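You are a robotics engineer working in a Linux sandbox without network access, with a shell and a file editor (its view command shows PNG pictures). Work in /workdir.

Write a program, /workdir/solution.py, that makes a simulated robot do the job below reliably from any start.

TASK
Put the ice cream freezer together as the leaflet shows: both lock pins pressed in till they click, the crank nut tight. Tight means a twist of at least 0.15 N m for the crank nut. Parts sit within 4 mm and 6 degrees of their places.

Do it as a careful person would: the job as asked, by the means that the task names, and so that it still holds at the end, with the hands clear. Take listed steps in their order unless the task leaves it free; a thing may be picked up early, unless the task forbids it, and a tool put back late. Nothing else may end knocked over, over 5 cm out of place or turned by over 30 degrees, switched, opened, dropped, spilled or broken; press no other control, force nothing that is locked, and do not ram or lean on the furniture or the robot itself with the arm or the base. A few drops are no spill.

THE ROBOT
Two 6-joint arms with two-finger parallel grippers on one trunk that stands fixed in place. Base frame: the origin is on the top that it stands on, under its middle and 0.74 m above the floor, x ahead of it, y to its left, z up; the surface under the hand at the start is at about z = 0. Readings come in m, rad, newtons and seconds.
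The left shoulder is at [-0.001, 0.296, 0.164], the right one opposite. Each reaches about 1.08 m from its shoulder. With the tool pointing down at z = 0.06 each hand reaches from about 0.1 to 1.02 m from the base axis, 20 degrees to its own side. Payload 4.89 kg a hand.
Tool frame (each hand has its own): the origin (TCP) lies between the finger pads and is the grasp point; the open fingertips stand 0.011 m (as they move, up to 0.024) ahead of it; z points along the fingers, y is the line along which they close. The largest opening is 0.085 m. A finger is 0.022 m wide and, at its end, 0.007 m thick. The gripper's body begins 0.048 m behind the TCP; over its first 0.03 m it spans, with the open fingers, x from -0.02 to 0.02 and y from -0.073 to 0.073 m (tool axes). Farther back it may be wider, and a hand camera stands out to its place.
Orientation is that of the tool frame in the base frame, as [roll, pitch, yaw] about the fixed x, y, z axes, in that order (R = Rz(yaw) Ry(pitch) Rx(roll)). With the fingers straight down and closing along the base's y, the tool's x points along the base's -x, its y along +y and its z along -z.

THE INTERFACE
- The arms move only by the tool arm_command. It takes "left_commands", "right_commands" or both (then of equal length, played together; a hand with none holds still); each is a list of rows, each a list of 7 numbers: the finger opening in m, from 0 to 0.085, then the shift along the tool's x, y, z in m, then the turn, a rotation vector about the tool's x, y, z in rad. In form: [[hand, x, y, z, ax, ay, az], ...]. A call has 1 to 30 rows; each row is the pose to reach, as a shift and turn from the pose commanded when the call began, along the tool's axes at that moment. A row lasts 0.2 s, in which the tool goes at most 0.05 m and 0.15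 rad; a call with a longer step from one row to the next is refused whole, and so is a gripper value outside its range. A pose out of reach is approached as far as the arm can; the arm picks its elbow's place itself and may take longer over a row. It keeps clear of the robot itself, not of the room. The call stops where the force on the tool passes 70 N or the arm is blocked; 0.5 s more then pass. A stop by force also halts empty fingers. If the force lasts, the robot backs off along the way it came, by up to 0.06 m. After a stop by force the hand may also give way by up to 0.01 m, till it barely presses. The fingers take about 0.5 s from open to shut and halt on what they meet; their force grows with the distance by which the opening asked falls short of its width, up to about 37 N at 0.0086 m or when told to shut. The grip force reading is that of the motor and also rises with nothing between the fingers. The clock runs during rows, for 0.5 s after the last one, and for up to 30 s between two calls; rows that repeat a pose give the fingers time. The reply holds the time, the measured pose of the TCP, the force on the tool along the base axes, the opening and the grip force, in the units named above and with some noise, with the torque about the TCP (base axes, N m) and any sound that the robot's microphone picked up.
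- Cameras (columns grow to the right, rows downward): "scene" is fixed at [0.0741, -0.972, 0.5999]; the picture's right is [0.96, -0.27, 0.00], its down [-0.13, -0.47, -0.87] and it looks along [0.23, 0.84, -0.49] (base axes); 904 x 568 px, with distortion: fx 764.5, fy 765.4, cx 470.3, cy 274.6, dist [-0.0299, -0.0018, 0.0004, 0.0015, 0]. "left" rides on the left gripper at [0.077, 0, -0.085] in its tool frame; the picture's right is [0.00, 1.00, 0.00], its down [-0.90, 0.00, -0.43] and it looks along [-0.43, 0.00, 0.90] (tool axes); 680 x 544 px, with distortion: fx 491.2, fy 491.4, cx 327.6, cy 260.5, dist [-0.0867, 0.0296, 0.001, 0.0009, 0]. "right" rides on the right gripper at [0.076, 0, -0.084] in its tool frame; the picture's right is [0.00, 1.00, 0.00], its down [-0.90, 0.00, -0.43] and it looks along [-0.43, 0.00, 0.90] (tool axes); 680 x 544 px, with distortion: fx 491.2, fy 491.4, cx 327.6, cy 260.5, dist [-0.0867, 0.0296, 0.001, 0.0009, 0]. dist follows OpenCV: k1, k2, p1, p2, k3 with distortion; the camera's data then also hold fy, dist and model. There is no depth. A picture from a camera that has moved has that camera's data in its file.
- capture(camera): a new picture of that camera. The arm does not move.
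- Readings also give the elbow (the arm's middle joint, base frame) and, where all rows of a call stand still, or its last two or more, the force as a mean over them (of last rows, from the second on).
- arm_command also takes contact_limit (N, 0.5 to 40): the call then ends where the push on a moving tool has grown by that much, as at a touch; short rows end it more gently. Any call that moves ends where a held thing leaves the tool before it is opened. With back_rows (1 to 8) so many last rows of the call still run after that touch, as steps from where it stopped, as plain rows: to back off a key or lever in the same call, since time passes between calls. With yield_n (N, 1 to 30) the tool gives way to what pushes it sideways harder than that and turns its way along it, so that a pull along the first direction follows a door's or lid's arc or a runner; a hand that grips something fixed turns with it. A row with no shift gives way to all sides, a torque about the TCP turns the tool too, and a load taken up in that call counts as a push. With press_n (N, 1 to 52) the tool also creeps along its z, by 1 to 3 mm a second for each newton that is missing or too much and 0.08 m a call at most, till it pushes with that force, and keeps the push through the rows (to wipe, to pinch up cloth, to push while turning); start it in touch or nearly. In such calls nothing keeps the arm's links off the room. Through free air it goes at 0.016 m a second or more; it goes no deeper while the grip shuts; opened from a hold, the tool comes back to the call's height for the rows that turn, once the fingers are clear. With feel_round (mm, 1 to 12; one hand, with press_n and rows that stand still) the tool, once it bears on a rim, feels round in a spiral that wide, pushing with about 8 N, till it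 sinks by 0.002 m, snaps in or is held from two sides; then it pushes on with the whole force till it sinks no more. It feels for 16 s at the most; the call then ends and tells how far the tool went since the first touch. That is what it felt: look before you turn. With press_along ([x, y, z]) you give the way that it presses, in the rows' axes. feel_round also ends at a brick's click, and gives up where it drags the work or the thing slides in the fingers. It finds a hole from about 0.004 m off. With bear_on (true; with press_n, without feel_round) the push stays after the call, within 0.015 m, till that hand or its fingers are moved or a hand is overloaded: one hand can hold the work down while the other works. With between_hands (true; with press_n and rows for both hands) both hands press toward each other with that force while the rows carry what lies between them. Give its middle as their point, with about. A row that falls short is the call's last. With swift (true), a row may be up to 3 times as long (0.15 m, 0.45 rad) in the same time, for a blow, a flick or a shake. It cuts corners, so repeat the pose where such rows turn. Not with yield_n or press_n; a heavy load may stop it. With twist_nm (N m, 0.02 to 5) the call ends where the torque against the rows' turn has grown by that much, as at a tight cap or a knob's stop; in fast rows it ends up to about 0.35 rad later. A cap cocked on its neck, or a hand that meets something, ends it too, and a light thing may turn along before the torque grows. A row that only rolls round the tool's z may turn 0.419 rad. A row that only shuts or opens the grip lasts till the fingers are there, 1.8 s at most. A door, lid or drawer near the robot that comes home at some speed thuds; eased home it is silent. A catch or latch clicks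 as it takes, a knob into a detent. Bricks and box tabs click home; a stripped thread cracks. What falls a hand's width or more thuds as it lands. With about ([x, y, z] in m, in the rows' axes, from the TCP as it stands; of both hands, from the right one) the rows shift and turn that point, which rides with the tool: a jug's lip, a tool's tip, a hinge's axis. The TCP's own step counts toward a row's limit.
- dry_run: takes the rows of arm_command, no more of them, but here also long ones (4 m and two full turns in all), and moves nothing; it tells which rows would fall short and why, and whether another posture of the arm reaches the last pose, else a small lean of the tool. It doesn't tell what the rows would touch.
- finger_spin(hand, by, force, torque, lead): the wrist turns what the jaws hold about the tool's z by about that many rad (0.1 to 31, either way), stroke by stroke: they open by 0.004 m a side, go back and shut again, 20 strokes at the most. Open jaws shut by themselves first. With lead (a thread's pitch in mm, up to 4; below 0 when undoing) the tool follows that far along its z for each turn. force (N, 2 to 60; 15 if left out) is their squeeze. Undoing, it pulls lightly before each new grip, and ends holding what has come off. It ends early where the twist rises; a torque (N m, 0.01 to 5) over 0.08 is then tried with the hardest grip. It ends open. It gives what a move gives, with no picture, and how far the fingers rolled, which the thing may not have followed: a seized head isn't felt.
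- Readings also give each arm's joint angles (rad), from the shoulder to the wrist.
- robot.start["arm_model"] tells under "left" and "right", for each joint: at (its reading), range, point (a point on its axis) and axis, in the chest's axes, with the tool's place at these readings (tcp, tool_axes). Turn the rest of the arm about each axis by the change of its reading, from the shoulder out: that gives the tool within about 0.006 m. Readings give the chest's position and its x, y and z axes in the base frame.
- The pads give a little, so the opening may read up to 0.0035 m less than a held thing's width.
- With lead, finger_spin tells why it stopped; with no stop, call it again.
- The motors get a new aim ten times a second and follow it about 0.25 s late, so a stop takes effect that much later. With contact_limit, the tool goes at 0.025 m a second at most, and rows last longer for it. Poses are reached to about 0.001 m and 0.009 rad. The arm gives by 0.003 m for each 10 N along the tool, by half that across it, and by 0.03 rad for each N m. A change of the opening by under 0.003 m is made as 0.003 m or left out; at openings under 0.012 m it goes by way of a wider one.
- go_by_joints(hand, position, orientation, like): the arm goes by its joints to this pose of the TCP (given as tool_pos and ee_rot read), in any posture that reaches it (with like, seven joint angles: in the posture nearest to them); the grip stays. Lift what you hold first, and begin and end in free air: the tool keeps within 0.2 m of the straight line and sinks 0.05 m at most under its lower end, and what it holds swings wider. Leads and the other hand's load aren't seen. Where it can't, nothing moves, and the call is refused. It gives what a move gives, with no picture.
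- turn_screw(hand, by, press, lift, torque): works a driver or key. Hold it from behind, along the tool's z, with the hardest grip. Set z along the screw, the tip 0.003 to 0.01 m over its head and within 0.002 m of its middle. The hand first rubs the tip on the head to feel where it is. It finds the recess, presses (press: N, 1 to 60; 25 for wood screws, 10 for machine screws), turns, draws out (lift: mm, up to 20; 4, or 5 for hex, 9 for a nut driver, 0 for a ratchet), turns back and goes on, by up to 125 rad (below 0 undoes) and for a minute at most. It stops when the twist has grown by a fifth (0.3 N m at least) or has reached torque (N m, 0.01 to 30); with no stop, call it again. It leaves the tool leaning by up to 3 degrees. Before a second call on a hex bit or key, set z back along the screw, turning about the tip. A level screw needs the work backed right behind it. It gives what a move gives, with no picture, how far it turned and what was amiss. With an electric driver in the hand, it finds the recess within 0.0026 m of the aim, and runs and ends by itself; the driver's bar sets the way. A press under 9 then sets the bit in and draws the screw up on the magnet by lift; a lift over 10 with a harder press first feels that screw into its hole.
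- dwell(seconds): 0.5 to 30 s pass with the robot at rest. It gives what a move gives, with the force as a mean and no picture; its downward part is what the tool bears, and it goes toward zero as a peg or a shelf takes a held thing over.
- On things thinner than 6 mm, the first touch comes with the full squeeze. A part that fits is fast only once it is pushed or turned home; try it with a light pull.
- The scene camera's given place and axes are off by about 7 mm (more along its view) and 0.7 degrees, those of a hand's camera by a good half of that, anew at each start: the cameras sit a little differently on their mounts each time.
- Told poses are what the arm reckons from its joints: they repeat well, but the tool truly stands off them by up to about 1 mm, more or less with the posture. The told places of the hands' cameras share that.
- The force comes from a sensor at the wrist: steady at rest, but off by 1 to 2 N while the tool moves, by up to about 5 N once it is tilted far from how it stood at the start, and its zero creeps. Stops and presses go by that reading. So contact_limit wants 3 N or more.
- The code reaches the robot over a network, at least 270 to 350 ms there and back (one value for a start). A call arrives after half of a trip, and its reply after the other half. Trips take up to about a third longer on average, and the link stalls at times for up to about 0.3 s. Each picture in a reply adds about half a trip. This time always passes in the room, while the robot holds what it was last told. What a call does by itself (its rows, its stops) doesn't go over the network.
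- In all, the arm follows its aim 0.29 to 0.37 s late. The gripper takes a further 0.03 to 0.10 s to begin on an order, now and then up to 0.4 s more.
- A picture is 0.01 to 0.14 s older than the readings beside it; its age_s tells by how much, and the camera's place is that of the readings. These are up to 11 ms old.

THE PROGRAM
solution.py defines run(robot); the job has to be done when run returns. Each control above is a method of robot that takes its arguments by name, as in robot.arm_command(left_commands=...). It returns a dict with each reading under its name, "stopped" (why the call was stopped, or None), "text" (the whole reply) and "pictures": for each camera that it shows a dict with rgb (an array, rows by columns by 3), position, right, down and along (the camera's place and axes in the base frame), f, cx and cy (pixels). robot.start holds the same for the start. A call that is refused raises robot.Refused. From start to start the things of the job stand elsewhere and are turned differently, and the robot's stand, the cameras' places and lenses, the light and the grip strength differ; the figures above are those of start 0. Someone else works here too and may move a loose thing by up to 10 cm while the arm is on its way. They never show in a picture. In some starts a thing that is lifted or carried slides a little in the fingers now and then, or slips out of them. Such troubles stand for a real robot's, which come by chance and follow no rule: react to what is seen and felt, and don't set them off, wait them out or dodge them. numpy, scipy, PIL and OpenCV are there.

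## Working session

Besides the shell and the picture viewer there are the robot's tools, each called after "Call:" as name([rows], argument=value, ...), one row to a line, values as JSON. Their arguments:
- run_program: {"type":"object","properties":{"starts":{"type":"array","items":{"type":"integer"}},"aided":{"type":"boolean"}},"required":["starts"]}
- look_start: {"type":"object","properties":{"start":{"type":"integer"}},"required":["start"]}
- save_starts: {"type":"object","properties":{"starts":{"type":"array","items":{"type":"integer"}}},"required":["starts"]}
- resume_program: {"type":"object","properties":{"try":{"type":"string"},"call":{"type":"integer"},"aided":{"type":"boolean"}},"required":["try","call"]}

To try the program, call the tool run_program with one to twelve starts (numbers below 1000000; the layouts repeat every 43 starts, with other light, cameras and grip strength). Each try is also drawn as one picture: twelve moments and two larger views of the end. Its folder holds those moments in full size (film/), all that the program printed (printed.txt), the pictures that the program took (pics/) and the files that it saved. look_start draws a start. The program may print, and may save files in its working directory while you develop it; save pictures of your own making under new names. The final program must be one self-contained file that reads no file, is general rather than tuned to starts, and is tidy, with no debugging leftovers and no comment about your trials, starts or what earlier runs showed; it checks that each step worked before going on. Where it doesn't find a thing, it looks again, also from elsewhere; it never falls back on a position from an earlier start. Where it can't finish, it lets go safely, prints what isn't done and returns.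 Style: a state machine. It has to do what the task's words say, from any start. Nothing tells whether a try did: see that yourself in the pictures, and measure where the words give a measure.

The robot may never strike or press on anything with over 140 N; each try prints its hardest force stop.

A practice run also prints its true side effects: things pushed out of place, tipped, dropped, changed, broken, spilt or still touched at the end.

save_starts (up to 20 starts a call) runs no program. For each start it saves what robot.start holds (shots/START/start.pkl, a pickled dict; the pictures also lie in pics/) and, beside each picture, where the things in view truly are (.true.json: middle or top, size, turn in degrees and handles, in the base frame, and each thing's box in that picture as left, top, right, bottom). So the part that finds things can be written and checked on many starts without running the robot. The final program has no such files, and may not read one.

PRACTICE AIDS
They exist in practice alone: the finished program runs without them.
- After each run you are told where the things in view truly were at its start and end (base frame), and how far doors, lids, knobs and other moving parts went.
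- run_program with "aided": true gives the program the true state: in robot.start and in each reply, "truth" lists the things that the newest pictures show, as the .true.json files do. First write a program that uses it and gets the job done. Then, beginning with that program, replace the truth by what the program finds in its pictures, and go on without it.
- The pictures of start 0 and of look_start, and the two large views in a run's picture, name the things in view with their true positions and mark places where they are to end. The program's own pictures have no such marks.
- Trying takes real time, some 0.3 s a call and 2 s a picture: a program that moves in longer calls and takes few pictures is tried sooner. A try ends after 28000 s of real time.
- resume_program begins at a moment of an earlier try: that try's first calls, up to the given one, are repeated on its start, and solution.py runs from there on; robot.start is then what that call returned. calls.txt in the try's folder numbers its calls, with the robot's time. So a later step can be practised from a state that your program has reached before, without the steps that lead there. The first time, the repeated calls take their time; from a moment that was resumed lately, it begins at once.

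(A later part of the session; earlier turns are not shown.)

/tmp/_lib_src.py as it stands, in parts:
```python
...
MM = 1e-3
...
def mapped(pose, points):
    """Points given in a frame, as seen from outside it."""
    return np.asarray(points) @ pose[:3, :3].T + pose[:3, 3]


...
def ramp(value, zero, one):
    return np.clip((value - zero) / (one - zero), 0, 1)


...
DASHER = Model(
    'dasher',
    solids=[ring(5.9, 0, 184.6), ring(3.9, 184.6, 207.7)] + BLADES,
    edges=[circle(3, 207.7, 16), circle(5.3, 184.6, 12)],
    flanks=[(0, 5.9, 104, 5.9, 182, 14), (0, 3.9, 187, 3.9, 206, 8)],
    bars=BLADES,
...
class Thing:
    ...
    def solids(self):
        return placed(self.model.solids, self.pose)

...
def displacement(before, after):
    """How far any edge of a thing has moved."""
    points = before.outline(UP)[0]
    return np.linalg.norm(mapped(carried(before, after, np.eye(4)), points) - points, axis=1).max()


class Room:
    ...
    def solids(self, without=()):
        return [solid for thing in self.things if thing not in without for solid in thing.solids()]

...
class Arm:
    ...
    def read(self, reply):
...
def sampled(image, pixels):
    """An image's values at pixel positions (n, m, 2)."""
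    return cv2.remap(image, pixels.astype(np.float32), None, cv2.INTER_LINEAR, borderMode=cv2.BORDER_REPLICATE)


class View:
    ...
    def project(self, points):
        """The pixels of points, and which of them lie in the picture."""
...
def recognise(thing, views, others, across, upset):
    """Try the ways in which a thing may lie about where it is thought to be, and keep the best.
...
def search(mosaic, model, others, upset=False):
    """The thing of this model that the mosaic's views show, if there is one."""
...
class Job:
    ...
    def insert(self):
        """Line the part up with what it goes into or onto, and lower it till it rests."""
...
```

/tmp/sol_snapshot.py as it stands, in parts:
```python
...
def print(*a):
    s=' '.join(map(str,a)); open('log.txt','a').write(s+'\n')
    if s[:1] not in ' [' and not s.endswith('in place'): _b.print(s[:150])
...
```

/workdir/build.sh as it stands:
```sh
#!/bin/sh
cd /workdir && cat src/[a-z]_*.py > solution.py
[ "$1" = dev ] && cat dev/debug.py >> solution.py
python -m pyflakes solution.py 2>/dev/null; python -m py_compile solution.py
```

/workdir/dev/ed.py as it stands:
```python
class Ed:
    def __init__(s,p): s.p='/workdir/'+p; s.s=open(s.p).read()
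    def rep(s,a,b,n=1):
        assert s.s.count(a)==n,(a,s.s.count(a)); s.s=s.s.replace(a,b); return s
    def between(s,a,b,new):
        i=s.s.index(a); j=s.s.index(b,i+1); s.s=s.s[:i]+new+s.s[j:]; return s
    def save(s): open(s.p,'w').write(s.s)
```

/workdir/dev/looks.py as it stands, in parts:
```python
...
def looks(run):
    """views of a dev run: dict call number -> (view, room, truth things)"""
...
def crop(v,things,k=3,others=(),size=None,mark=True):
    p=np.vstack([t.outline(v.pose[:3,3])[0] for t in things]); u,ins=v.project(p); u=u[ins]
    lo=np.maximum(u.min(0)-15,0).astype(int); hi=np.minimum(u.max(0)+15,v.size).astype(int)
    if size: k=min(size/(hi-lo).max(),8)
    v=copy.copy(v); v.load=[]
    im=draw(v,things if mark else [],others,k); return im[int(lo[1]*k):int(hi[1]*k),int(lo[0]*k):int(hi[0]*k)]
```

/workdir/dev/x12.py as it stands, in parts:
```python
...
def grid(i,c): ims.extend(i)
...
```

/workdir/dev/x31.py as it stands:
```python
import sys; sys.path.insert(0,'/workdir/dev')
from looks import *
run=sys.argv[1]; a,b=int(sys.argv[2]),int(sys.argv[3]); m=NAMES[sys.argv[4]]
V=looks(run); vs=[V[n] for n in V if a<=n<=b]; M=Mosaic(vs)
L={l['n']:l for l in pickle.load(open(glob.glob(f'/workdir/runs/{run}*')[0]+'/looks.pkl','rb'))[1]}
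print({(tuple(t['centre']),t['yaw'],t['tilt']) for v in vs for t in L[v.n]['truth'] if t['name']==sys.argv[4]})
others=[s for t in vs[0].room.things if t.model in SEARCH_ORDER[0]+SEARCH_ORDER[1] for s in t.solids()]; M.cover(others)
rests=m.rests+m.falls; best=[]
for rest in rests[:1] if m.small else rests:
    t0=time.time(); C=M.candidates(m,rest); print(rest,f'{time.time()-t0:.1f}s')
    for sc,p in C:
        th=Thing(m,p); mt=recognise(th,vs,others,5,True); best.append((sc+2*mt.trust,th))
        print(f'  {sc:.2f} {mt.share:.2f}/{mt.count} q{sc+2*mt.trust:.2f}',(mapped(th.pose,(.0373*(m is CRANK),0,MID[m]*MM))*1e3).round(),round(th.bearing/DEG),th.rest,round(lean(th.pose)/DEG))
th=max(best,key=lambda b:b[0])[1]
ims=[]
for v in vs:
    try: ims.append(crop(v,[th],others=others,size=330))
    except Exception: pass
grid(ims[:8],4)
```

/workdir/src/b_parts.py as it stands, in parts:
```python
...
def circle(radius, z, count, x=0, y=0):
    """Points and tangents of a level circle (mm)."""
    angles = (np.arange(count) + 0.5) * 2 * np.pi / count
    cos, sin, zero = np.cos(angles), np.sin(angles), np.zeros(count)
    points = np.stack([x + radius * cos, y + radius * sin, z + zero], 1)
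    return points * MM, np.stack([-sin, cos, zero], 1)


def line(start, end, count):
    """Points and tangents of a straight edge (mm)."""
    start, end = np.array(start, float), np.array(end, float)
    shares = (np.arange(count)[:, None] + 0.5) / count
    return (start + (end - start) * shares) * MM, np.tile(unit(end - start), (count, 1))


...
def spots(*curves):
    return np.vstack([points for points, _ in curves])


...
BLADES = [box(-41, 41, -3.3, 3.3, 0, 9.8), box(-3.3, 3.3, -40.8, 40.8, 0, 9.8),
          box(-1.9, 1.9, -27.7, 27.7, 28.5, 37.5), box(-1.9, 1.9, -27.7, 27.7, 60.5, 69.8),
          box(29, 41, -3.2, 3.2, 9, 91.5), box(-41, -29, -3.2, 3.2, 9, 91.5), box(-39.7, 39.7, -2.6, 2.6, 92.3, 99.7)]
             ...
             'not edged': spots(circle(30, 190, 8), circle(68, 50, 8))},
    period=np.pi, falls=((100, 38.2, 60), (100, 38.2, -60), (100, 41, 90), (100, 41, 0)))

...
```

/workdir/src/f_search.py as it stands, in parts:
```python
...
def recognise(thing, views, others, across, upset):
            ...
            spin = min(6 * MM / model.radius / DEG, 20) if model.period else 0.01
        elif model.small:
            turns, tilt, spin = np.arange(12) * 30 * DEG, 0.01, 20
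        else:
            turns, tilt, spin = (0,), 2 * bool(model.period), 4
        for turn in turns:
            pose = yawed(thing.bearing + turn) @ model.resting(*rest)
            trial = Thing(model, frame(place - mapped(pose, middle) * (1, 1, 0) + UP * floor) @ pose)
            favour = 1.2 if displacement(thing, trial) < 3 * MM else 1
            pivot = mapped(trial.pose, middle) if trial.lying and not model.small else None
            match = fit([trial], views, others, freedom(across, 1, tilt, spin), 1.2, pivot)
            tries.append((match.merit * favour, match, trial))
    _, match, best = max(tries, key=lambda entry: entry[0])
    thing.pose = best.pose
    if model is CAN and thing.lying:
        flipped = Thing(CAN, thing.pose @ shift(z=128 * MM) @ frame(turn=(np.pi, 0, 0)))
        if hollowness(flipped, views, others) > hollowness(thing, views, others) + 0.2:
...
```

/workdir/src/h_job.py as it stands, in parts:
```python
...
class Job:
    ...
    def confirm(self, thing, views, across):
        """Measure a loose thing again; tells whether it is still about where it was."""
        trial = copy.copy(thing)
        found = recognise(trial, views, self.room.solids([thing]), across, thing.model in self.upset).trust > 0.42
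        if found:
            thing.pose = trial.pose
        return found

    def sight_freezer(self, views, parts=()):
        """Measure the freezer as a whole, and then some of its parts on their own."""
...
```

```bash
cd /workdir && export OMP_NUM_THREADS=1 && sed -i 's/27.7, 28.5, 37.5)/27.7, 28.3, 40.7)/; s/27.7, 60.5, 69.8)/27.7, 60.4, 72.8)/' src/b_parts.py && ./build.sh dev && sed -i 's/^others=.*/others=[s for t in vs[0].room.things if t.model in SEARCH_ORDER[0]+SEARCH_ORDER[1]+SEARCH_ORDER[2]+SEARCH_ORDER[3] and t.model is not m for s in t.solids()]; M.cover(others)/' dev/x31.py && (python3 dev/x31.py 042_start22 173 224 dasher > /tmp/a.txt & python3 dev/x31.py 041_start22 338 394 dasher > /tmp/b.txt; wait); cat /tmp/a.txt /tmp/b.txt | cut -c1-200
```

```text
{((0.333, 0.122, 0.021), -89.0, 100)}
(0, 0) 1.7s
  0.77 0.27/186 q1.32 [ 812. -422.  104.] -1 (0, 0) 0
  0.70 0.27/193 q1.24 [ 805. -501.  104.] 147 (0, 0) 0
  0.67 0.22/204 q1.12 [ 796. -578.  104.] -128 (0, 0) 0
  0.67 0.26/189 q1.20 [ 803. -421.  104.] 178 (0, 0) 0
  0.66 0.22/230 q1.12 [799. 481. 103.] 1 (0, 0) 0
  0.66 0.20/214 q1.07 [ 797. -412.  104.] -134 (0, 0) 0
  0.65 0.28/195 q1.22 [ 805. -500.  104.] 147 (0, 0) 0
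  0.65 0.23/173 q1.12 [800. 281. 104.] 2 (0, 0) 0
(100, 38.2, 60) 3.5s
  0.61 0.19/128 q1.02 [763. 642.  20.] 134 (100, 38.2, -60) 99
  0.60 0.24/169 q1.09 [804. 484.  23.] 89 (100, 41, 0) 98
  0.60 0.28/559 q1.17 [ 489. -373.   21.] -170 (100, 41, 0) 99
  0.60 0.23/552 q1.07 [ 476. -374.   23.] -170 (100, 41, 0) 101
  0.60 0.33/84 q1.25 [ 806. -510.   23.] 85 (100, 41, 0) 100
  0.59 0.22/183 q1.04 [805. 466.  23.] 87 (100, 41, 0) 102
  0.59 0.22/152 q1.05 [803. 521.  21.] 86 (100, 38.2, -60) 99
  0.59 0.23/708 q1.06 [379. 123.  23.] 3 (100, 41, 0) 98
(100, 38.2, -60) 3.0s
  0.63 0.28/636 q1.18 [ 504. -373.   18.] -172 (100, 38.2, 60) 102
  0.62 0.29/143 q1.20 [804. 472.  19.] -84 (100, 38.2, 60) 101
  0.62 0.23/171 q1.11 [805. 403.  20.] -86 (100, 38.2, 60) 100
  0.62 0.26/567 q1.15 [ 592. -354.   21.] 9 (100, 41, 0) 97
  0.62 0.29/127 q1.20 [803. 552.  20.] -85 (100, 38.2, 60) 100
  0.62 0.25/149 q1.12 [803. 447.  20.] -84 (100, 38.2, 60) 101
  0.61 0.25/148 q1.12 [804. 496.  20.] -87 (100, 38.2, 60) 99
  0.60 0.24/172 q1.09 [805. 376.  23.] -88 (100, 41, 0) 100
(100, 41, 90) 2.8s
  0.61 0.23/739 q1.07 [387. 125.  25.] 5 (100, 41, 0) 95
  0.59 0.26/553 q1.10 [ 593. -355.   21.] 5 (100, 41, 0) 101
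  0.58 0.20/136 q1.00 [764. 645.  23.] 127 (100, 41, 0) 98
  0.58 0.27/566 q1.12 [ 504. -384.   22.] -161 (100, 41, 0) 104
  0.58 0.24/566 q1.06 [ 475. -375.   21.] -168 (100, 41, 0) 102
  0.56 0.56/837 q1.66 [333. 122.  20.] -174 (100, 38.2, -60) 100
  0.56 0.24/165 q1.06 [805. 376.  23.] -88 (100, 41, 0) 100
  0.56 0.37/87 q1.27 [ 806. -515.   23.] 86 (100, 41, 0) 99
(100, 41, 0) 3.2s
  0.65 0.25/559 q1.16 [ 592. -354.   22.] 8 (100, 41, 0) 97
  0.64 0.29/592 q1.22 [ 501. -370.   22.] -170 (100, 41, 0) 99
  0.64 0.23/549 q1.10 [ 282. -204.   25.] 100 (100, 41, 0) 98
  0.63 0.25/687 q1.13 [375. 124.  21.] 5 (100, 41, 0) 99
  0.62 0.25/577 q1.13 [ 481. -374.   22.] -170 (100, 41, 0) 100
  0.59 0.27/167 q1.14 [804. 372.  22.] 86 (100, 41, 0) 101
  0.59 0.22/173 q1.05 [808. 473.  23.] 84 (100, 41, 0) 101
  0.59 0.56/838 q1.69 [333. 122.  20.] -174 (100, 38.2, -60) 100
{((0.594, 0.358, 0.023), 69.0, 101)}
(0, 0) 1.5s
  0.76 0.29/222 q1.33 [ 811. -423.  104.] -1 (0, 0) 0
  0.73 0.27/146 q1.28 [ 812. -223.  104.] 89 (0, 0) 0
  0.70 0.28/194 q1.27 [ 795. -496.  104.] 147 (0, 0) 0
  0.70 0.27/165 q1.24 [ 802. -587.  104.] 138 (0, 0) 0
  0.66 0.18/256 q1.05 [ 791. -421.  103.] -135 (0, 0) 0
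  0.66 0.28/188 q1.21 [ 804. -501.  104.] 148 (0, 0) 0
  0.64 0.25/192 q1.16 [ 789. -220.  104.] 177 (0, 0) 0
  0.64 0.22/187 q1.09 [ 812. -515.  104.] 87 (0, 0) 0
(100, 38.2, 60) 3.2s
  0.65 0.31/116 q1.26 [ 807. -215.   23.] 87 (100, 41, 0) 100
  0.62 0.25/86 q1.15 [810. 488.  21.] 86 (100, 38.2, -60) 98
  0.62 0.33/88 q1.27 [ 805. -521.   23.] 86 (100, 41, 0) 99
  0.61 0.30/160 q1.22 [ 806. -328.   23.] 88 (100, 41, 0) 99
  0.61 0.28/143 q1.17 [ 806. -240.   23.] 87 (100, 41, 0) 98
  0.61 0.22/141 q1.07 [804. 383.  23.] 88 (100, 41, 0) 98
  0.61 0.23/418 q1.08 [ 480. -371.   23.] 179 (100, 41, 0) 101
  0.60 0.25/144 q1.12 [ 804. -276.   23.] 85 (100, 41, 0) 102
(100, 38.2, -60) 3.7s
  0.63 0.24/457 q1.11 [ 593. -359.   18.] 11 (100, 38.2, -60) 102
  0.61 0.29/149 q1.20 [ 806. -424.   23.] -87 (100, 41, 0) 100
  0.61 0.31/112 q1.22 [ 806. -516.   23.] -88 (100, 41, 0) 98
  0.60 0.38/127 q1.34 [ 805. -298.   22.] -84 (100, 41, 0) 103
  0.60 0.27/475 q1.14 [ 504. -373.   18.] -172 (100, 38.2, 60) 98
  0.60 0.36/138 q1.31 [ 806. -324.   23.] -87 (100, 41, 0) 101
  0.60 0.29/105 q1.18 [804. 376.  23.] -88 (100, 41, 0) 100
  0.60 0.55/544 q1.68 [594. 358.  24.] -21 (100, 41, 90) 101
(100, 41, 90) 2.6s
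  0.62 0.26/429 q1.14 [ 594. -369.   20.] -2 (100, 38.2, -60) 102
  0.61 0.20/447 q1.03 [561. 372.  25.] 162 (100, 41, 0) 97
  0.60 0.55/544 q1.69 [594. 358.  24.] -21 (100, 41, 90) 101
  0.58 0.27/475 q1.12 [ 504. -373.   18.] -172 (100, 38.2, 60) 98
  0.57 0.30/119 q1.18 [ 806. -214.   23.] 87 (100, 41, 0) 100
  0.57 0.25/421 q1.07 [ 475. -375.   21.] -168 (100, 41, 0) 104
  0.56 0.27/419 q1.10 [ 532. -368.   22.] -169 (100, 41, 0) 103
  0.56 0.17/129 q0.94 [804. 414.  23.] 87 (100, 41, 0) 100
(100, 41, 0) 2.9s
  0.64 0.27/443 q1.18 [ 499. -369.   22.] -167 (100, 41, 0) 101
  0.62 0.21/453 q1.05 [556. 377.  24.] 160 (100, 41, 0) 99
  0.61 0.23/467 q1.07 [ 281. -199.   26.] 103 (100, 41, 0) 97
  0.61 0.26/429 q1.13 [ 594. -369.   20.] -2 (100, 38.2, -60) 102
  0.61 0.29/435 q1.19 [ 574. -357.   22.] 5 (100, 41, 0) 101
  0.59 0.30/143 q1.19 [ 805. -318.   23.] 86 (100, 41, 0) 99
  0.58 0.55/545 q1.67 [594. 358.  24.] -21 (100, 41, 90) 101
  0.58 0.25/85 q1.10 [809. 476.  22.] 83 (100, 41, 0) 102
```

```bash
cd /workdir && export OMP_NUM_THREADS=1 && cat > /tmp/e.py <<'E'
import sys; sys.path.insert(0,'/workdir/dev')
from ed import Ed
Ed('src/b_parts.py').rep("(100, 41, 90), (100, 41, 0)))","""(100, 41, 90), (100, 41, 0)),
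    fallen_colours={'edged': spots(line((0, 0, 0), (0, 0, 205), 12)),
                    'brown': spots(*(line((x, 0, 12), (x, 0, 88), 6) for x in (-35, 35))),
                    'not brown': spots(circle(62, 50, 8), circle(25, 115, 6), circle(25, -15, 6))})""").save()
E
python3 /tmp/e.py; ./build.sh dev; grep -l "dasher [lr]\* " runs/03[6-9]*/log.txt runs/040*/log.txt runs/03[6-9]*/printed.txt 2>/dev/null; (python3 dev/x31.py 042_start22 173 224 dasher > /tmp/a.txt & python3 dev/x31.py 041_start22 338 394 dasher > /tmp/b.txt; wait); (tail -n +11 /tmp/a.txt; echo; tail -n +11 /tmp/b.txt) | cut -c1-200
```

```text
(100, 38.2, 60) 3.5s
  0.29 0.27/541 q0.84 [ 288. -249.   23.] -79 (100, 41, 0) 95
  0.29 0.21/532 q0.72 [ 301. -261.   23.] 57 (100, 41, 0) 100
  0.28 0.27/563 q0.83 [ 287. -239.   24.] 100 (100, 41, 0) 97
  0.26 0.16/473 q0.59 [ 234. -324.   22.] -161 (100, 41, 0) 101
  0.25 0.16/548 q0.58 [ 301. -231.   23.] 40 (100, 41, 0) 102
  0.24 0.25/481 q0.74 [ 241. -259.   25.] -80 (100, 41, 0) 93
  0.23 0.15/594 q0.53 [ 329. -220.   23.] 23 (100, 41, 0) 98
  0.20 0.29/573 q0.79 [ 239. -240.   25.] 102 (100, 41, 90) 93
(100, 38.2, -60) 2.7s
  0.29 0.27/542 q0.84 [ 288. -249.   23.] -79 (100, 41, 0) 95
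  0.28 0.18/445 q0.66 [ 233. -331.   23.] -126 (100, 41, 0) 102
  0.27 0.20/524 q0.68 [ 297. -259.   23.] 54 (100, 41, 0) 96
  0.27 0.28/545 q0.83 [ 287. -238.   24.] 100 (100, 41, 0) 98
  0.25 0.16/548 q0.58 [ 301. -231.   23.] 40 (100, 41, 0) 102
  0.25 0.56/835 q1.35 [333. 122.  20.] -174 (100, 38.2, -60) 100
  0.25 0.18/543 q0.63 [ 256. -256.   22.] -111 (100, 41, 0) 97
  0.24 0.17/502 q0.58 [ 240. -293.   22.] -120 (100, 41, 0) 101
(100, 41, 90) 2.3s
  0.30 0.27/543 q0.84 [ 288. -249.   24.] -79 (100, 41, 0) 96
  0.28 0.27/554 q0.83 [ 287. -238.   25.] 100 (100, 41, 0) 97
  0.25 0.17/467 q0.61 [ 226. -321.   23.] -150 (100, 41, 0) 100
  0.25 0.16/548 q0.57 [ 301. -231.   23.] 40 (100, 41, 0) 102
  0.24 0.22/522 q0.67 [ 298. -256.   23.] 41 (100, 41, 0) 97
  0.24 0.24/481 q0.72 [ 240. -252.   25.] -80 (100, 41, 0) 95
  0.23 0.17/602 q0.57 [ 328. -210.   22.] 34 (100, 41, 0) 100
  0.22 0.28/578 q0.79 [ 239. -240.   25.] 102 (100, 41, 90) 93
(100, 41, 0) 2.6s
  0.42 0.20/539 q0.84 [ 293. -265.   22.] 53 (100, 41, 0) 100
  0.38 0.24/547 q0.86 [ 286. -240.   25.] 93 (100, 41, 0) 103
  0.33 0.27/541 q0.88 [ 287. -243.   23.] -79 (100, 41, 0) 96
  0.31 0.21/604 q0.74 [ 244. -255.   19.] -103 (100, 38.2, 60) 100
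  0.29 0.18/445 q0.67 [ 233. -331.   23.] -126 (100, 41, 0) 102
  0.26 0.19/452 q0.65 [ 217. -342.   23.] -153 (100, 41, 0) 101
  0.26 0.16/548 q0.59 [ 301. -231.   23.] 40 (100, 41, 0) 102
  0.26 0.15/583 q0.57 [ 299. -197.   23.] -23 (100, 41, 0) 99

(100, 38.2, 60) 3.6s
  0.28 0.24/484 q0.77 [ 289. -246.   24.] -80 (100, 41, 0) 93
  0.27 0.20/464 q0.69 [ 300. -259.   21.] 57 (100, 41, 0) 101
  0.26 0.24/467 q0.76 [ 286. -237.   26.] 100 (100, 41, 0) 99
  0.25 0.17/472 q0.60 [ 314. -224.   23.] 39 (100, 41, 0) 99
  0.25 0.21/354 q0.69 [ 241. -262.   23.] -80 (100, 41, 0) 99
  0.24 0.15/468 q0.56 [ 328. -221.   22.] 28 (100, 41, 0) 96
  0.24 0.17/493 q0.60 [ 225. -326.   19.] -155 (100, 38.2, -60) 105
  0.22 0.28/378 q0.78 [ 239. -251.   22.] 101 (100, 41, 0) 95
(100, 38.2, -60) 3.0s
  0.28 0.24/462 q0.77 [ 291. -256.   24.] -82 (100, 41, 0) 100
  0.27 0.20/464 q0.69 [ 300. -259.   21.] 57 (100, 41, 0) 101
  0.26 0.17/472 q0.61 [ 314. -224.   23.] 39 (100, 41, 0) 99
  0.26 0.19/420 q0.65 [ 236. -323.   23.] -131 (100, 41, 0) 99
  0.26 0.26/462 q0.79 [ 286. -228.   25.] 101 (100, 41, 0) 92
  0.26 0.21/504 q0.69 [ 251. -258.   21.] -114 (100, 38.2, 60) 99
  0.24 0.24/453 q0.74 [ 241. -254.   25.] -82 (100, 41, 90) 94
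  0.24 0.15/468 q0.56 [ 328. -221.   22.] 28 (100, 41, 0) 96
(100, 41, 90) 2.2s
  0.27 0.25/460 q0.79 [ 291. -253.   24.] -82 (100, 41, 0) 98
  0.27 0.27/477 q0.81 [ 287. -240.   25.] 99 (100, 41, 0) 94
  0.25 0.24/453 q0.73 [ 245. -253.   21.] -90 (100, 38.2, 60) 98
  0.25 0.17/472 q0.59 [ 314. -224.   23.] 39 (100, 41, 0) 99
  0.24 0.28/378 q0.80 [ 239. -251.   22.] 101 (100, 41, 0) 95
  0.24 0.18/445 q0.62 [ 234. -316.   23.] -141 (100, 41, 0) 98
  0.24 0.15/468 q0.55 [ 328. -221.   22.] 28 (100, 41, 0) 96
  0.23 0.17/421 q0.59 [ 284. -241.   24.] 35 (100, 41, 0) 96
(100, 41, 0) 2.6s
  0.38 0.22/527 q0.82 [ 298. -266.   20.] 58 (100, 38.2, 60) 99
  0.34 0.27/470 q0.88 [ 287. -241.   25.] 99 (100, 41, 0) 94
  0.33 0.24/452 q0.81 [ 245. -254.   21.] -90 (100, 38.2, 60) 97
  0.31 0.24/455 q0.80 [ 289. -252.   23.] -79 (100, 41, 0) 100
  0.28 0.15/437 q0.60 [ 297. -195.   21.] -17 (100, 41, 0) 100
  0.27 0.19/420 q0.66 [ 236. -323.   23.] -131 (100, 41, 0) 99
  0.26 0.17/472 q0.60 [ 314. -224.   23.] 39 (100, 41, 0) 99
```

```bash
cd /workdir && export OMP_NUM_THREADS=1 && cat > dev/x40.py <<'E'
import sys; sys.path.insert(0,'/workdir/dev')
from looks import *
ims=[]
for run,a,b,nref in (('042_start22',173,224,277),('041_start22',338,394,447)):
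    V=looks(run); th=[t for t in V[nref].room.things if t.model is DASHER][0]
    vs=[V[n] for n in V if a<=n<=b]; recognise(th,vs,[],4,True); k=0
    for v in vs:
        P=mapped(th.pose,spots(*(line((x,0,12),(x,0,88),6) for x in (-35,35)))); px,ins=v.project(P)
        if ins.sum()<10: continue
        logs=np.log(cv2.GaussianBlur(v.image,(0,0),1)+8); logs=logs-np.median(logs[::4,::4],(0,1)); r,g,bl=sampled(logs,px[None,ins])[0].T
        print(run,v.n,v.arm.name,'warm',np.percentile(r-g,(20,50,80)),'cold',np.percentile(bl-g,(20,50,80)),'light',np.percentile((r+g+bl)/3,(20,50,80)))
        if k<4: ims.append(cv2.resize(crop(v,[th],size=330,mark=False),(330,330))); k+=1
grid(ims,4)
E
python3 dev/x40.py
```

```text
042_start22 177 left warm [0.1  0.12 0.13] cold [-0.15 -0.15 -0.13] light [-0.03  0.01  0.07]
042_start22 180 left warm [0.09 0.1  0.11] cold [-0.14 -0.13 -0.1 ] light [0.01 0.03 0.07]
042_start22 183 left warm [0.09 0.11 0.12] cold [-0.17 -0.16 -0.15] light [-0.12 -0.08 -0.02]
042_start22 188 right warm [0.04 0.1  0.12] cold [-0.16 -0.14 -0.02] light [-0.42 -0.17 -0.04]
042_start22 194 right warm [0.08 0.11 0.17] cold [-0.19 -0.16 -0.12] light [-0.49 -0.24 -0.01]
042_start22 199 left warm [0.09 0.1  0.11] cold [-0.16 -0.15 -0.14] light [-0.08 -0.05  0.01]
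042_start22 208 left warm [0.1  0.11 0.14] cold [-0.17 -0.15 -0.14] light [-0.23 -0.12 -0.03]
042_start22 213 right warm [0.07 0.08 0.1 ] cold [-0.14 -0.13 -0.09] light [-0.15 -0.09  0.01]
042_start22 222 right warm [0.05 0.11 0.12] cold [-0.16 -0.15 -0.01] light [-0.31 -0.16 -0.1 ]
041_start22 343 left warm [0.09 0.1  0.1 ] cold [-0.12 -0.12 -0.12] light [-0.09 -0.05 -0.02]
041_start22 346 left warm [0.11 0.11 0.12] cold [-0.15 -0.14 -0.14] light [0.04 0.07 0.08]
041_start22 349 left warm [0.1  0.1  0.11] cold [-0.13 -0.12 -0.12] light [-0.07 -0.04  0.  ]
041_start22 373 left warm [0.1  0.1  0.11] cold [-0.14 -0.14 -0.13] light [0.07 0.09 0.12]
041_start22 376 left warm [0.   0.03 0.04] cold [0.03 0.05 0.06] light [-1.58 -1.43 -1.37]
041_start22 392 right warm [0.1  0.11 0.12] cold [-0.14 -0.13 -0.13] light [-0.12 -0.09 -0.06]
```

View /workdir/dev/v.png

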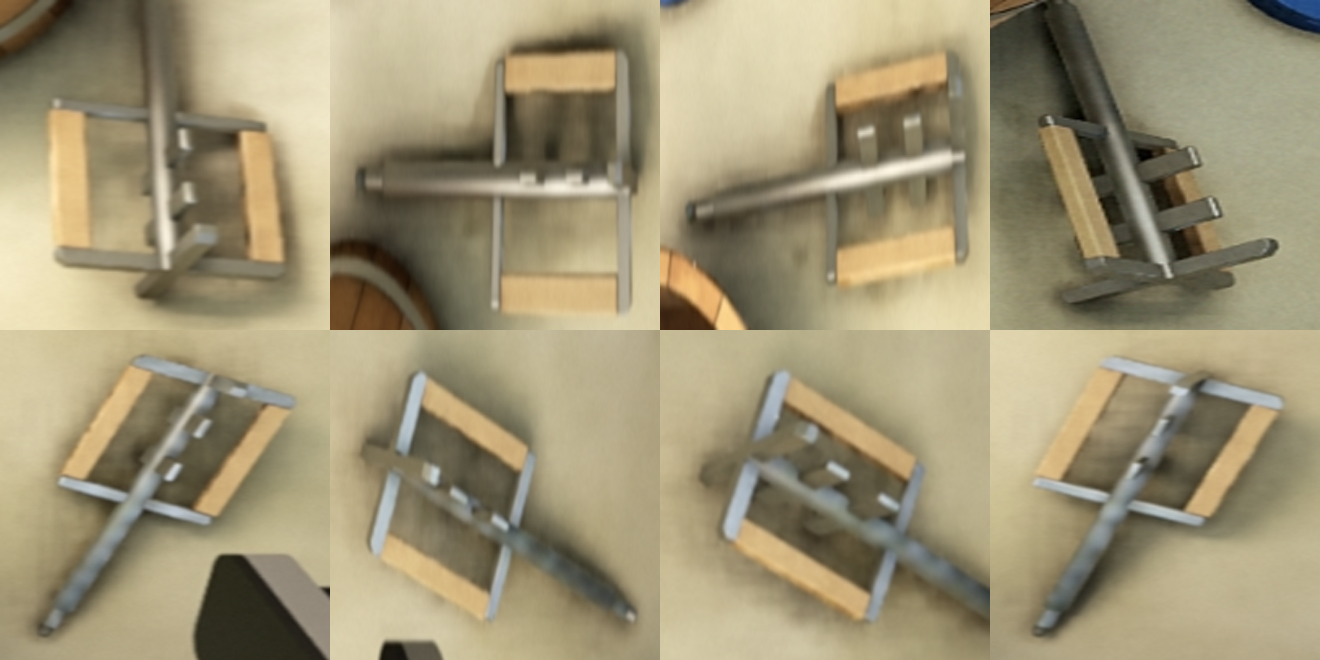

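```bash
cd /workdir && export OMP_NUM_THREADS=1 && cat > dev/x41.py <<'E'
import sys; sys.path.insert(0,'/workdir/dev')
from looks import *
for d in sorted(glob.glob('/workdir/runs/04[0-2]*')):
    run=os.path.basename(d)
    try: V=looks(run)
    except Exception: continue
    vs=[V[n] for n in V if n<=27]; later=[V[n] for n in V if n>27]
    if not vs or not later: continue
    th=[t for t in later[0].room.things if t.model is DASHER][0]; out={}
    for v in vs:
        P=mapped(th.pose,spots(*(line((x,0,20),(x,0,80),8) for x in (-35,35)))); px,ins=v.project(P)
        if ins.sum()<10: continue
        logs=np.log(cv2.GaussianBlur(v.image,(0,0),1)+8); logs=logs-np.median(logs[::4,::4],(0,1)); r,g,bl=sampled(logs,px[None,ins])[0].T
        k=np.argsort(r-g)[len(r)//2:]
        out.setdefault(v.arm.name,[]).append([np.median((r-g)[k]),np.median((bl-g)[k]),np.median(g[k])])
    print(run,{k:np.array(x).round(2).tolist() for k,x in out.items()})
E
python3 dev/x41.py | cut -c1-220
```

```text
040_start19 {'left': [[0.14000000059604645, -0.27000001072883606, -0.4099999964237213], [0.18000000715255737, -0.33000001311302185, -0.6100000143051147], [0.15000000596046448, -0.1899999976158142, -0.4699999988079071]]}
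041_start2 {'left': [[0.10999999940395355, -0.09000000357627869, -0.10999999940395355]]}
041_start22 {'left': [[0.12999999523162842, -0.10999999940395355, -0.2800000011920929], [0.20999999344348907, -0.28999999165534973, -0.4099999964237213], [0.1899999976158142, -0.25, -0.2800000011920929]]}
041_start24 {'left': [[0.1599999964237213, -0.18000000715255737, -0.09000000357627869], [0.20000000298023224, -0.27000001072883606, -0.3199999928474426], [0.1899999976158142, -0.23000000417232513, -0.23000000417232513]]}
041_start25 {'left': [[0.10000000149011612, -0.09000000357627869, -0.05999999865889549], [0.03999999910593033, 0.019999999552965164, -0.27000001072883606]]}
041_start4 {'left': [[0.10000000149011612, -0.09000000357627869, -0.27000001072883606]]}
041_start43 {'left': [[0.14000000059604645, -0.2199999988079071, -0.18000000715255737], [0.18000000715255737, -0.3199999928474426, -0.550000011920929], [0.17000000178813934, -0.25999999046325684, -0.47999998927116394]]}
042_start1 {'left': [[0.14000000059604645, -0.15000000596046448, -0.18000000715255737], [0.15000000596046448, -0.1599999964237213, -0.1599999964237213]]}
042_start10 {'left': [[0.18000000715255737, -0.2199999988079071, -0.23999999463558197], [0.1599999964237213, -0.17000000178813934, -0.10999999940395355]]}
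042_start22 {'left': [[0.14000000059604645, -0.11999999731779099, -0.28999999165534973], [0.20999999344348907, -0.2800000011920929, -0.4300000071525574], [0.1899999976158142, -0.25, -0.27000001072883606]]}
042_start5 {'left': [[0.20000000298023224, -0.33000001311302185, -0.800000011920929], [0.17000000178813934, -0.17000000178813934, -0.11999999731779099]]}
042_start7 {'left': [[0.14000000059604645, -0.15000000596046448, -0.23000000417232513], [-0.03999999910593033, 0.14000000059604645, 0.09000000357627869]]}
042_start8 {'left': [[0.1599999964237213, -0.2199999988079071, -0.3499999940395355], [-0.019999999552965164, 0.10999999940395355, -0.029999999329447746], [0.1599999964237213, -0.20999999344348907, -0.3100000023841858]]}
```

```bash
cd /workdir && export OMP_NUM_THREADS=1 && cat > /tmp/e.py <<'E'
import sys; sys.path.insert(0,'/workdir/dev')
from ed import Ed
Ed('src/b_parts.py').rep("""'brown': spots(*(line((x, 0, 12), (x, 0, 88), 6) for x in (-35, 35))),
                    'not brown': spots(circle(62, 50, 8), circle(25, 115, 6), circle(25, -15, 6))})""",
"""'tan': spots(*(line((x, 0, 12), (x, 0, 88), 6) for x in (-35, 35))),
                    'not tan': spots(circle(58, 50, 8), circle(35, 110, 4), circle(35, -8, 4), circle(12, 50, 8))})""").save()
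Ed('src/f_search.py').rep("""            'dark':""","""            'tan': ramp(warm, 0.04, 0.09) * ramp(warm, 0.35, 0.25) * ramp(cold, -0.03, -0.09),
            'dark':""").save()
E
python3 /tmp/e.py; ./build.sh dev; (python3 dev/x31.py 042_start22 173 224 dasher > /tmp/a.txt & python3 dev/x31.py 041_start22 338 394 dasher > /tmp/b.txt; wait); (tail -n +11 /tmp/a.txt; echo; tail -n +11 /tmp/b.txt) | cut -c1-200; ls runs | tail -30 | tr '\n' ' '; grep -l "TEST DROP" runs/*/printed.txt
```

```text
(100, 38.2, 60) 3.6s
  0.37 0.36/919 q1.10 [438. 134.  40.] 5 (100, 38.2, 60) 80
  0.28 0.26/150 q0.80 [ 669. -665.   23.] -3 (100, 41, 0) 100
  0.27 0.23/180 q0.75 [ 356. -667.   20.] -178 (100, 38.2, 60) 99
  0.27 0.31/165 q0.88 [ 582. -667.   20.] -177 (100, 38.2, 60) 102
  0.26 0.24/161 q0.76 [ 656. -665.   23.] -2 (100, 41, 0) 99
  0.26 0.23/150 q0.73 [ 308. -666.   22.] -177 (100, 41, 0) 102
  0.26 0.24/138 q0.74 [ 231. -667.   20.] -2 (100, 38.2, -60) 99
  0.26 0.26/157 q0.80 [ 369. -667.   20.] -2 (100, 38.2, -60) 99
(100, 38.2, -60) 3.6s
  0.71 0.56/837 q1.81 [333. 122.  20.] -174 (100, 38.2, -60) 100
(100, 41, 90) 2.2s
  0.36 0.56/835 q1.47 [333. 122.  20.] -174 (100, 38.2, -60) 100
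  0.30 0.32/170 q0.94 [ 569. -667.   20.] -178 (100, 38.2, 60) 98
  0.26 0.28/144 q0.83 [ 686. -665.   22.] -2 (100, 41, 0) 99
  0.25 0.22/135 q0.71 [ 234. -666.   22.] -4 (100, 41, 0) 102
  0.25 0.23/180 q0.73 [ 356. -667.   20.] -178 (100, 38.2, 60) 99
  0.25 0.27/167 q0.80 [ 410. -666.   22.] -3 (100, 41, 0) 102
  0.25 0.25/173 q0.76 [ 430. -665.   23.] -3 (100, 41, 0) 100
  0.25 0.28/188 q0.81 [ 457. -666.   23.] -2 (100, 41, 0) 100
(100, 41, 0) 2.8s
  0.32 0.32/170 q0.96 [ 569. -667.   20.] -178 (100, 38.2, 60) 98
  0.27 0.26/160 q0.79 [ 656. -667.   20.] -2 (100, 38.2, -60) 100
  0.27 0.25/172 q0.78 [ 640. -665.   23.] -2 (100, 41, 0) 100
  0.26 0.25/168 q0.78 [ 344. -666.   22.] -177 (100, 41, 0) 102
  0.26 0.29/178 q0.85 [ 538. -665.   22.] -177 (100, 41, 0) 100
  0.26 0.29/187 q0.83 [ 456. -666.   22.] -2 (100, 41, 0) 100
  0.26 0.28/144 q0.82 [ 686. -665.   22.] -2 (100, 41, 0) 99
  0.25 0.22/135 q0.71 [ 234. -666.   22.] -4 (100, 41, 0) 102

(100, 38.2, 60) 3.8s
  0.34 0.55/544 q1.43 [594. 358.  24.] -21 (100, 41, 90) 101
  0.32 0.37/604 q1.06 [496. 395.  45.] 159 (100, 41, 90) 80
  0.24 0.27/123 q0.78 [ 677. -666.   23.] -1 (100, 41, 0) 96
  0.22 0.24/485 q0.70 [ 289. -241.   25.] -82 (100, 41, 0) 98
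  0.21 0.25/85 q0.73 [  95. -670.   23.] -3 (100, 41, 0) 99
(100, 38.2, -60) 3.6s
  0.56 0.55/545 q1.64 [594. 358.  24.] -21 (100, 41, 90) 101
(100, 41, 90) 2.3s
  0.68 0.55/544 q1.76 [594. 358.  24.] -21 (100, 41, 90) 101
(100, 41, 0) 2.5s
  0.23 0.24/453 q0.73 [ 241. -254.   25.] -82 (100, 41, 90) 94
  0.23 0.22/527 q0.67 [ 298. -266.   20.] 58 (100, 38.2, 60) 99
  0.22 0.28/125 q0.80 [ 667. -666.   23.] -2 (100, 41, 0) 99
  0.22 0.25/483 q0.72 [ 288. -247.   22.] -79 (100, 41, 0) 95
  0.22 0.22/129 q0.67 [ 652. -666.   23.] -3 (100, 41, 0) 101
  0.21 0.29/170 q0.79 [ 465. -672.   20.] -2 (100, 38.2, -60) 104
  0.21 0.27/470 q0.75 [ 287. -241.   25.] 99 (100, 41, 0) 94
  0.21 0.26/89 q0.74 [ 215. -659.   23.] -2 (100, 41, 0) 99
027_start3 028_start3 028_start68 029_start3 030_start3 031_start3 032_start68 033_start68 034_start68 035_start20 035_start4 036_start17 036_start20 036_start23 037_start23 038_start23 039_start19 040_start19 041_start2 041_start22 041_start24 041_start25 041_start4 041_start43 042_start1 042_start10 042_start22 042_start5 042_start7 042_start8 runs/038_start23/printed.txt
runs/039_start19/printed.txt
runs/040_start19/printed.txt
```

```bash
cd /workdir && export OMP_NUM_THREADS=1 && grep -h -n -B3 "dasher [lr]\*" runs/038_start23/printed.txt runs/039_start19/printed.txt runs/040_start19/printed.txt | cut -c1-120; grep -c . runs/038_start23/printed.txt; grep -n "survey\|DROP" runs/038_start23/printed.txt | head -20
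```

```text
23-CARRY: TEST DROP
24-[recover #85-87 t139 cpu0] 
25-[survey #87-114 t184 cpu20] 
26:[choose #114-114 t184 cpu1] dasher l* 45>-54 c1.6 at [0.303 0.29  0.038]
--
28-   #121 confirm sher:(-1.2,0.2,-0.3) t99.9/100 y67.0 0.67/113
29-[pick #114-132 t230 cpu0] 
30-   #133 sight_held sher:(-0.3,-0.2,-0.7) t99.9/100 y67.1 0.77/92 0.78/92 0.77/92 d[-0.5 -0.3 -0.4] r[ 0.2 -0.1  0. ]
31:[carry #132-133 t230 cpu0] dasher l* 45>-54 c1.6 at [0.303 0.289 0.113]
256
6:[survey #48-72 t128 cpu15] 
40:CARRY: TEST DROP
42:[survey #192-217 t360 cpu19] 
66:[survey #281-306 t513 cpu10] 
73:[survey #325-350 t593 cpu9] 
159:CARRY: TEST DROP
161:[survey #638-666 t1070 cpu7] 
182:[survey #723-748 t1206 cpu6] 
211:CARRY: TEST DROP
213:[survey #847-877 t1420 cpu13] 
```

```bash
cd /workdir && export OMP_NUM_THREADS=1 && grep -l "dasher l\* 45>-54" runs/*/printed.txt; R=$(grep -l "dasher l\* 45>-54" runs/*/printed.txt | head -1 | cut -d/ -f2); python3 dev/x31.py $R 88 114 dasher | awk '/^\(/{print; n=0; next} n++<2' | cut -c1-150
cat > /tmp/e.py <<'E'
import sys; sys.path.insert(0,'/workdir/dev')
from ed import Ed
e=Ed('src/h_job.py')
e.rep('''        """Measure a loose thing again; tells whether it is still about where it was."""
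        trial = copy.copy(thing)
        found = recognise(trial, views, self.room.solids([thing]), across, thing.model in self.upset).trust > 0.42
''','''        """Measure a loose thing again; tells whether it is still about where it was.

        After repeated troubles a fainter likeness has to do.
        """
        trial = copy.copy(thing)
        match = recognise(trial, views, self.room.solids([thing]), across, thing.model in self.upset)
        found = match.trust > max(0.43 - 0.015 * self.effort, 0.33)
''').save()
E
python3 /tmp/e.py; ./build.sh dev
```

```text
runs/040_start19/printed.txt
{((0.406, 0.283, 0.021), -88.0, 100)}
(0, 0) 0.6s
  0.59 0.28/163 q1.16 [193. 481. 104.] 146 (0, 0) 0
  0.58 0.26/238 q1.12 [268. 470. 104.] 114 (0, 0) 0
(100, 38.2, 60) 1.9s
  0.79 0.63/307 q2.01 [406. 283.  21.] -4 (100, 38.2, 60) 100
(100, 38.2, -60) 1.6s
  0.51 0.63/307 q1.73 [406. 283.  21.] -4 (100, 38.2, 60) 100
  0.43 0.45/302 q1.31 [300. 290.  40.] 176 (100, 38.2, -60) 79
(100, 41, 90) 1.2s
  0.53 0.63/306 q1.75 [406. 283.  21.] -4 (100, 38.2, 60) 100
(100, 41, 0) 1.3s
  0.37 0.63/308 q1.59 [406. 283.  21.] -4 (100, 38.2, 60) 100
  0.23 0.29/213 q0.81 [ 407. -432.   21.] -90 (100, 41, 0) 96
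```

```bash
cd /workdir && cat > /tmp/e.py <<'E'
import sys; sys.path.insert(0,'/workdir/dev')
from ed import Ed
Ed('src/f_search.py').rep("favour = 1.2 if displacement(thing, trial) < 3 * MM else 1","favour = 1.2 if rest == thing.rest and displacement(thing, trial) < 3 * MM else 1").save()
E
python3 /tmp/e.py; ./build.sh dev; for d in runs/*; do f=$d/log.txt; [ -f $f ] || f=$d/printed.txt; grep -H -B3 "left the tool" $f 2>/dev/null | grep -v "^--" | sed 's/row \([0-9]*\) .*/row \1/' | cut -c6-150; done | grep -v "confirm\|sight_" | head -80
```

```text
009_start25/printed.txt-   truth dasher [([0.367, 0.085, 0.124], -97.0, 0, [0.02, 0.228])]
009_start25/printed.txt-   truth can lid [([0.234, 0.296, 0.015], 80.0, 0, [0.0, 0.03])]
009_start25/printed.txt-grip | pos [ 0.4991 -0.2053  0.0281] F [-0.8, -0.4, 0.7] T [0.06, -0.09, 0.01] w 0.05 stop None {'time_s': 115.2, "right 
009_start25/printed.txt:STOP stopped in row 10
010_start25/printed.txt-   truth dasher [([0.366, 0.087, 0.124], -93.0, 0, [0.02, 0.228])]
010_start25/printed.txt-   truth can lid [([0.234, 0.296, 0.015], 80.0, 0, [0.0, 0.03])]
010_start25/printed.txt-grip | pos [ 0.4992 -0.2046  0.029 ] F [0.3, 0.6, 0.3] T [-0.06, 0.04, 0.06] w 0.05 stop  {'time_s': 111.2}
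010_start25/printed.txt:STOP stopped in row 10
010_start25/printed.txt-chest position: [0.0001, 0.0, 0.164]
010_start25/printed.txt-chest axes: [[1.0, 0.0, 0.0], [0.0, 1.0, 0.0], [0.0, 0.0, 1.0]]
010_start25/printed.txt-heard: thud
010_start25/printed.txt:stopped in row 10
012_start25/printed.txt:STOP stopped in row 5
012_start25/printed.txt:fast | pos [ 0.4988 -0.2048  0.195 ] F [-0.2, 0.0, -0.5] T [0.02, -0.02, 0.0] w 0.0 stop stopped in row 5
013_start25/printed.txt-down | pos [ 0.4985 -0.2051  0.0278] F [0.5, 0.7, -2.4] T [-0.09, 0.07, 0.03] w 0.05 stop stopped in row 8
013_start25/printed.txt-   truth freezer bridge [([0.498, -0.205, 0.009], -73.0, 0, [0.0, 0.018])]
013_start25/printed.txt-0.028 0.04 36.3 0.05
013_start25/printed.txt:STOP stopped in row 5
013_start25/printed.txt:lift | pos [ 0.4977 -0.2037  0.2082] F [0.1, 0.4, -0.1] T [-0.06, 0.02, -0.01] w 0.0 stop stopped in row 5
013_start25/printed.txt-down | pos [ 0.5007 -0.2042  0.0308] F [0.5, 0.2, -2.6] T [-0.04, 0.01, 0.03] w 0.05 stop stopped in row 7
013_start25/printed.txt-   truth freezer bridge [([0.501, -0.204, 0.009], -75.0, 0, [0.0, 0.018])]
013_start25/printed.txt-0.028 0.04 35.5 0.05
013_start25/printed.txt:STOP stopped in row 7
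013_start25/printed.txt:lift | pos [ 0.5011 -0.2037  0.2998] F [0.3, -0.2, 0.0] T [0.05, 0.08, 0.0] w 0.0 stop stopped in row 7
036_start23/printed.txt-[choose #26-26 t44 cpu0] cream can l 0>0 c0.5 at [0.43  0.269 0.   ]
036_start23/printed.txt:   #42 l {} z197.0 F[0.7, 0.7, -0.4] Tz-0.03 w0.0  row 9
037_start23/printed.txt-[choose #72-72 t128 cpu2] cream can l* 0>0 c5.2 at [0.465 0.245 0.045]
037_start23/printed.txt:   #88 l {} z115.1 F[-1.9, 0.8, 27.7] Tz0.01 w0.0  row 5
037_start23/printed.txt-[pick #72-88 t169 cpu0] 
037_start23/printed.txt-PICK: the cream can slipped out of the fingers
037_start23/printed.txt:   #89 l {} z115.2 F[-0.1, 0.3, -0.6] Tz-0.01 w0.0  row 2
037_start23/printed.txt-[choose #146-146 t286 cpu2] cream can l* 0>0 c5.1 at [0.445 0.249 0.045]
037_start23/printed.txt:   #163 l {} z115.0 F[-2.0, 1.3, 38.0] Tz0.01 w0.0  row 5
037_start23/printed.txt-[pick #146-163 t335 cpu0] 
037_start23/printed.txt-PICK: the cream can slipped out of the fingers
037_start23/printed.txt:   #164 l {} z115.1 F[-0.5, 0.5, 0.2] Tz0.03 w0.0  row 2
037_start23/printed.txt-[choose #221-221 t454 cpu2] cream can l* 0>0 c5.2 at [0.446 0.248 0.046]
037_start23/printed.txt:   #239 l {} z114.9 F[-0.2, 2.3, 6.2] Tz0.0 w0.0  row 6
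038_start23/printed.txt-[pick #258-276 t464 cpu0] 
038_start23/printed.txt-[carry #276-277 t464 cpu0] lid l 30>30 c1.5 at [0.147 0.23  0.074]
038_start23/printed.txt:   #279 l {} z173.8 F[0.4, 1.2, -0.6] Tz0.08 w0.0  row 4
038_start23/printed.txt-[pick #698-718 t1154 cpu0] 
038_start23/printed.txt-[carry #718-719 t1154 cpu1] crank r 0>0 c1.6 at [ 0.398 -0.479  0.075]
038_start23/printed.txt:   #721 r {} z177.4 F[0.5, -0.6, 0.3] Tz-0.01 w0.0 thud row 13
041_start2/log.txt-[pick #26-44 t85 cpu0] 
041_start2/log.txt-[carry #44-45 t85 cpu0] cream can l 0>-1 c0.5 at [0.108 0.055 0.074]
041_start2/log.txt:   #47 l {} z285.0 F[-0.3, -0.2, -0.9] Tz0.02 w0.0 thud row 5
041_start2/log.txt-[carry #339-340 t604 cpu0] lock pin r 30>-60 c2.8 at [ 0.221 -0.106  0.085]
041_start2/log.txt:   #349 r {} z256.6 F[1.2, -0.3, -0.8] Tz0.14 w0.0 thud row 5
041_start22/log.txt-[set_down #262-267 t551 cpu0] 
041_start22/log.txt-SET_DOWN: something lies where the dasher was to be put
041_start22/log.txt-[recover #267-267 t551 cpu0] 
041_start22/log.txt:   #269 l {} z348.2 F[-0.1, 0.2, -0.1] Tz-0.01 w0.0  row 6
041_start25/log.txt-[pick #187-207 t326 cpu1] 
041_start25/log.txt-[carry #207-208 t326 cpu0] lock pin r 60>-30 c1.6 at [ 0.306 -0.443  0.084]
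041_start25/log.txt:   #210 r {} z139.5 F[-0.9, -1.1, 1.5] Tz-0.1 w0.0 thud row 12
042_start22/log.txt-[pick #64-82 t142 cpu1] 
042_start22/log.txt-[carry #82-83 t142 cpu1] dasher l 0>0 c0.2 at [0.468 0.302 0.075]
042_start22/log.txt:   #85 l {} z302.6 F[0.0, -0.9, -0.9] Tz-0.01 w0.0 thud row 7
042_start5/log.txt-[choose #26-26 t46 cpu0] cream can l 0>0 c0.5 at [ 0.459  0.336 -0.   ]
042_start5/log.txt:   #44 l {} z194.8 F[-1.2, 0.3, 0.4] Tz0.0 w0.0  row 9
042_start5/log.txt-[choose #71-71 t137 cpu1] cream can l 0>0 c0.5 at [ 0.447  0.349 -0.   ]
042_start5/log.txt:   #87 l {} z183.9 F[-0.6, 0.4, 0.0] Tz0.01 w0.0  row 7
042_start5/log.txt-[choose #114-114 t226 cpu1] cream can l 0>0 c0.5 at [ 0.446  0.351 -0.001]
042_start5/log.txt:   #132 l {} z199.0 F[-1.2, 0.1, 0.2] Tz0.0 w0.0  row 9
```

```bash
cd /workdir && sed -n '340,352p' runs/041_start2/calls.txt; grep -n -A8 "#349 r" runs/041_start2/log.txt | cut -c1-150; python3 - <<'E'
import re,glob,numpy as np
for f in sorted(glob.glob('/workdir/runs/04[12]*/log.txt')+glob.glob('/workdir/runs/03[5-9]*/printed.txt')):
    L=open(f).read().split('\n')
    for i,l in enumerate(L):
        m=re.search(r'#(\d+) sight_held +(\w+):.* d\[([^\]]*)\] r\[([^\]]*)\]',l)
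        if m:
            d=np.array(m[3].split(),float); r=np.array(m[4].split(),float)
            if np.abs(d).max()>3 or np.abs(r).max()>6: print(f.split('/')[3],m[1],m[2],d,r,'(at lift)' if L[i+1].startswith('[carry') else '')
E
```

```text
340 604.7 s capture
341 606.4 s dry_run
342 612.0 s arm_command
343 612.3 s dry_run
344 615.3 s arm_command
345 615.5 s capture
346 616.3 s dry_run
347 620.9 s arm_command
348 621.2 s dry_run
349 622.9 s arm_command
350 623.2 s dry_run
351 625.4 s arm_command
352 627.4 s arm_command
95:   #349 r {} z256.6 F[1.2, -0.3, -0.8] Tz0.14 w0.0 thud row 5 (right hand): the held thing left the tool; the commanded pose is now the meas
96-[insert #340-349 t623 cpu2] 
97-INSERT: the lock pin slipped out of the fingers
98-[recover #349-351 t625 cpu0] 
99-[inspect #351-355 t632 cpu0] 
100-   #355 inspect 0.22/59
101-[survey #355-382 t681 cpu12] 
102-[choose #382-382 t681 cpu2] lock pin l 45>-45 c3.1 at [0.283 0.47  0.014]
103-   #385 confirm  pin:(0.4,0.5,-0.1) t90.0/90 0.60/112
038_start23 115 can [-1.   3.6 -1. ] [-1.6  0.2  0.6] (at lift)
041_start2 152 can [-0.5  3.9 -1.2] [-1.8  0.3  0.6] (at lift)
041_start22 86 sher [ 3.8  0.8 -0.7] [-0.5  1.7 -1.6] 
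042_start10 174 idge [-3.4 -0.2  5. ] [ 2.7  0.4 -2.9] (at lift)
042_start10 180 idge [-1.6 -0.1 -3.3] [ -1.9 -11.9   2.3] 
042_start5 188 can [0.5 0.4 5.9] [-0.  -0.1  0. ] 
042_start5 201 can [ 0.5 -0.2  3.1] [ 0.1  0.3 -0. ] 
```

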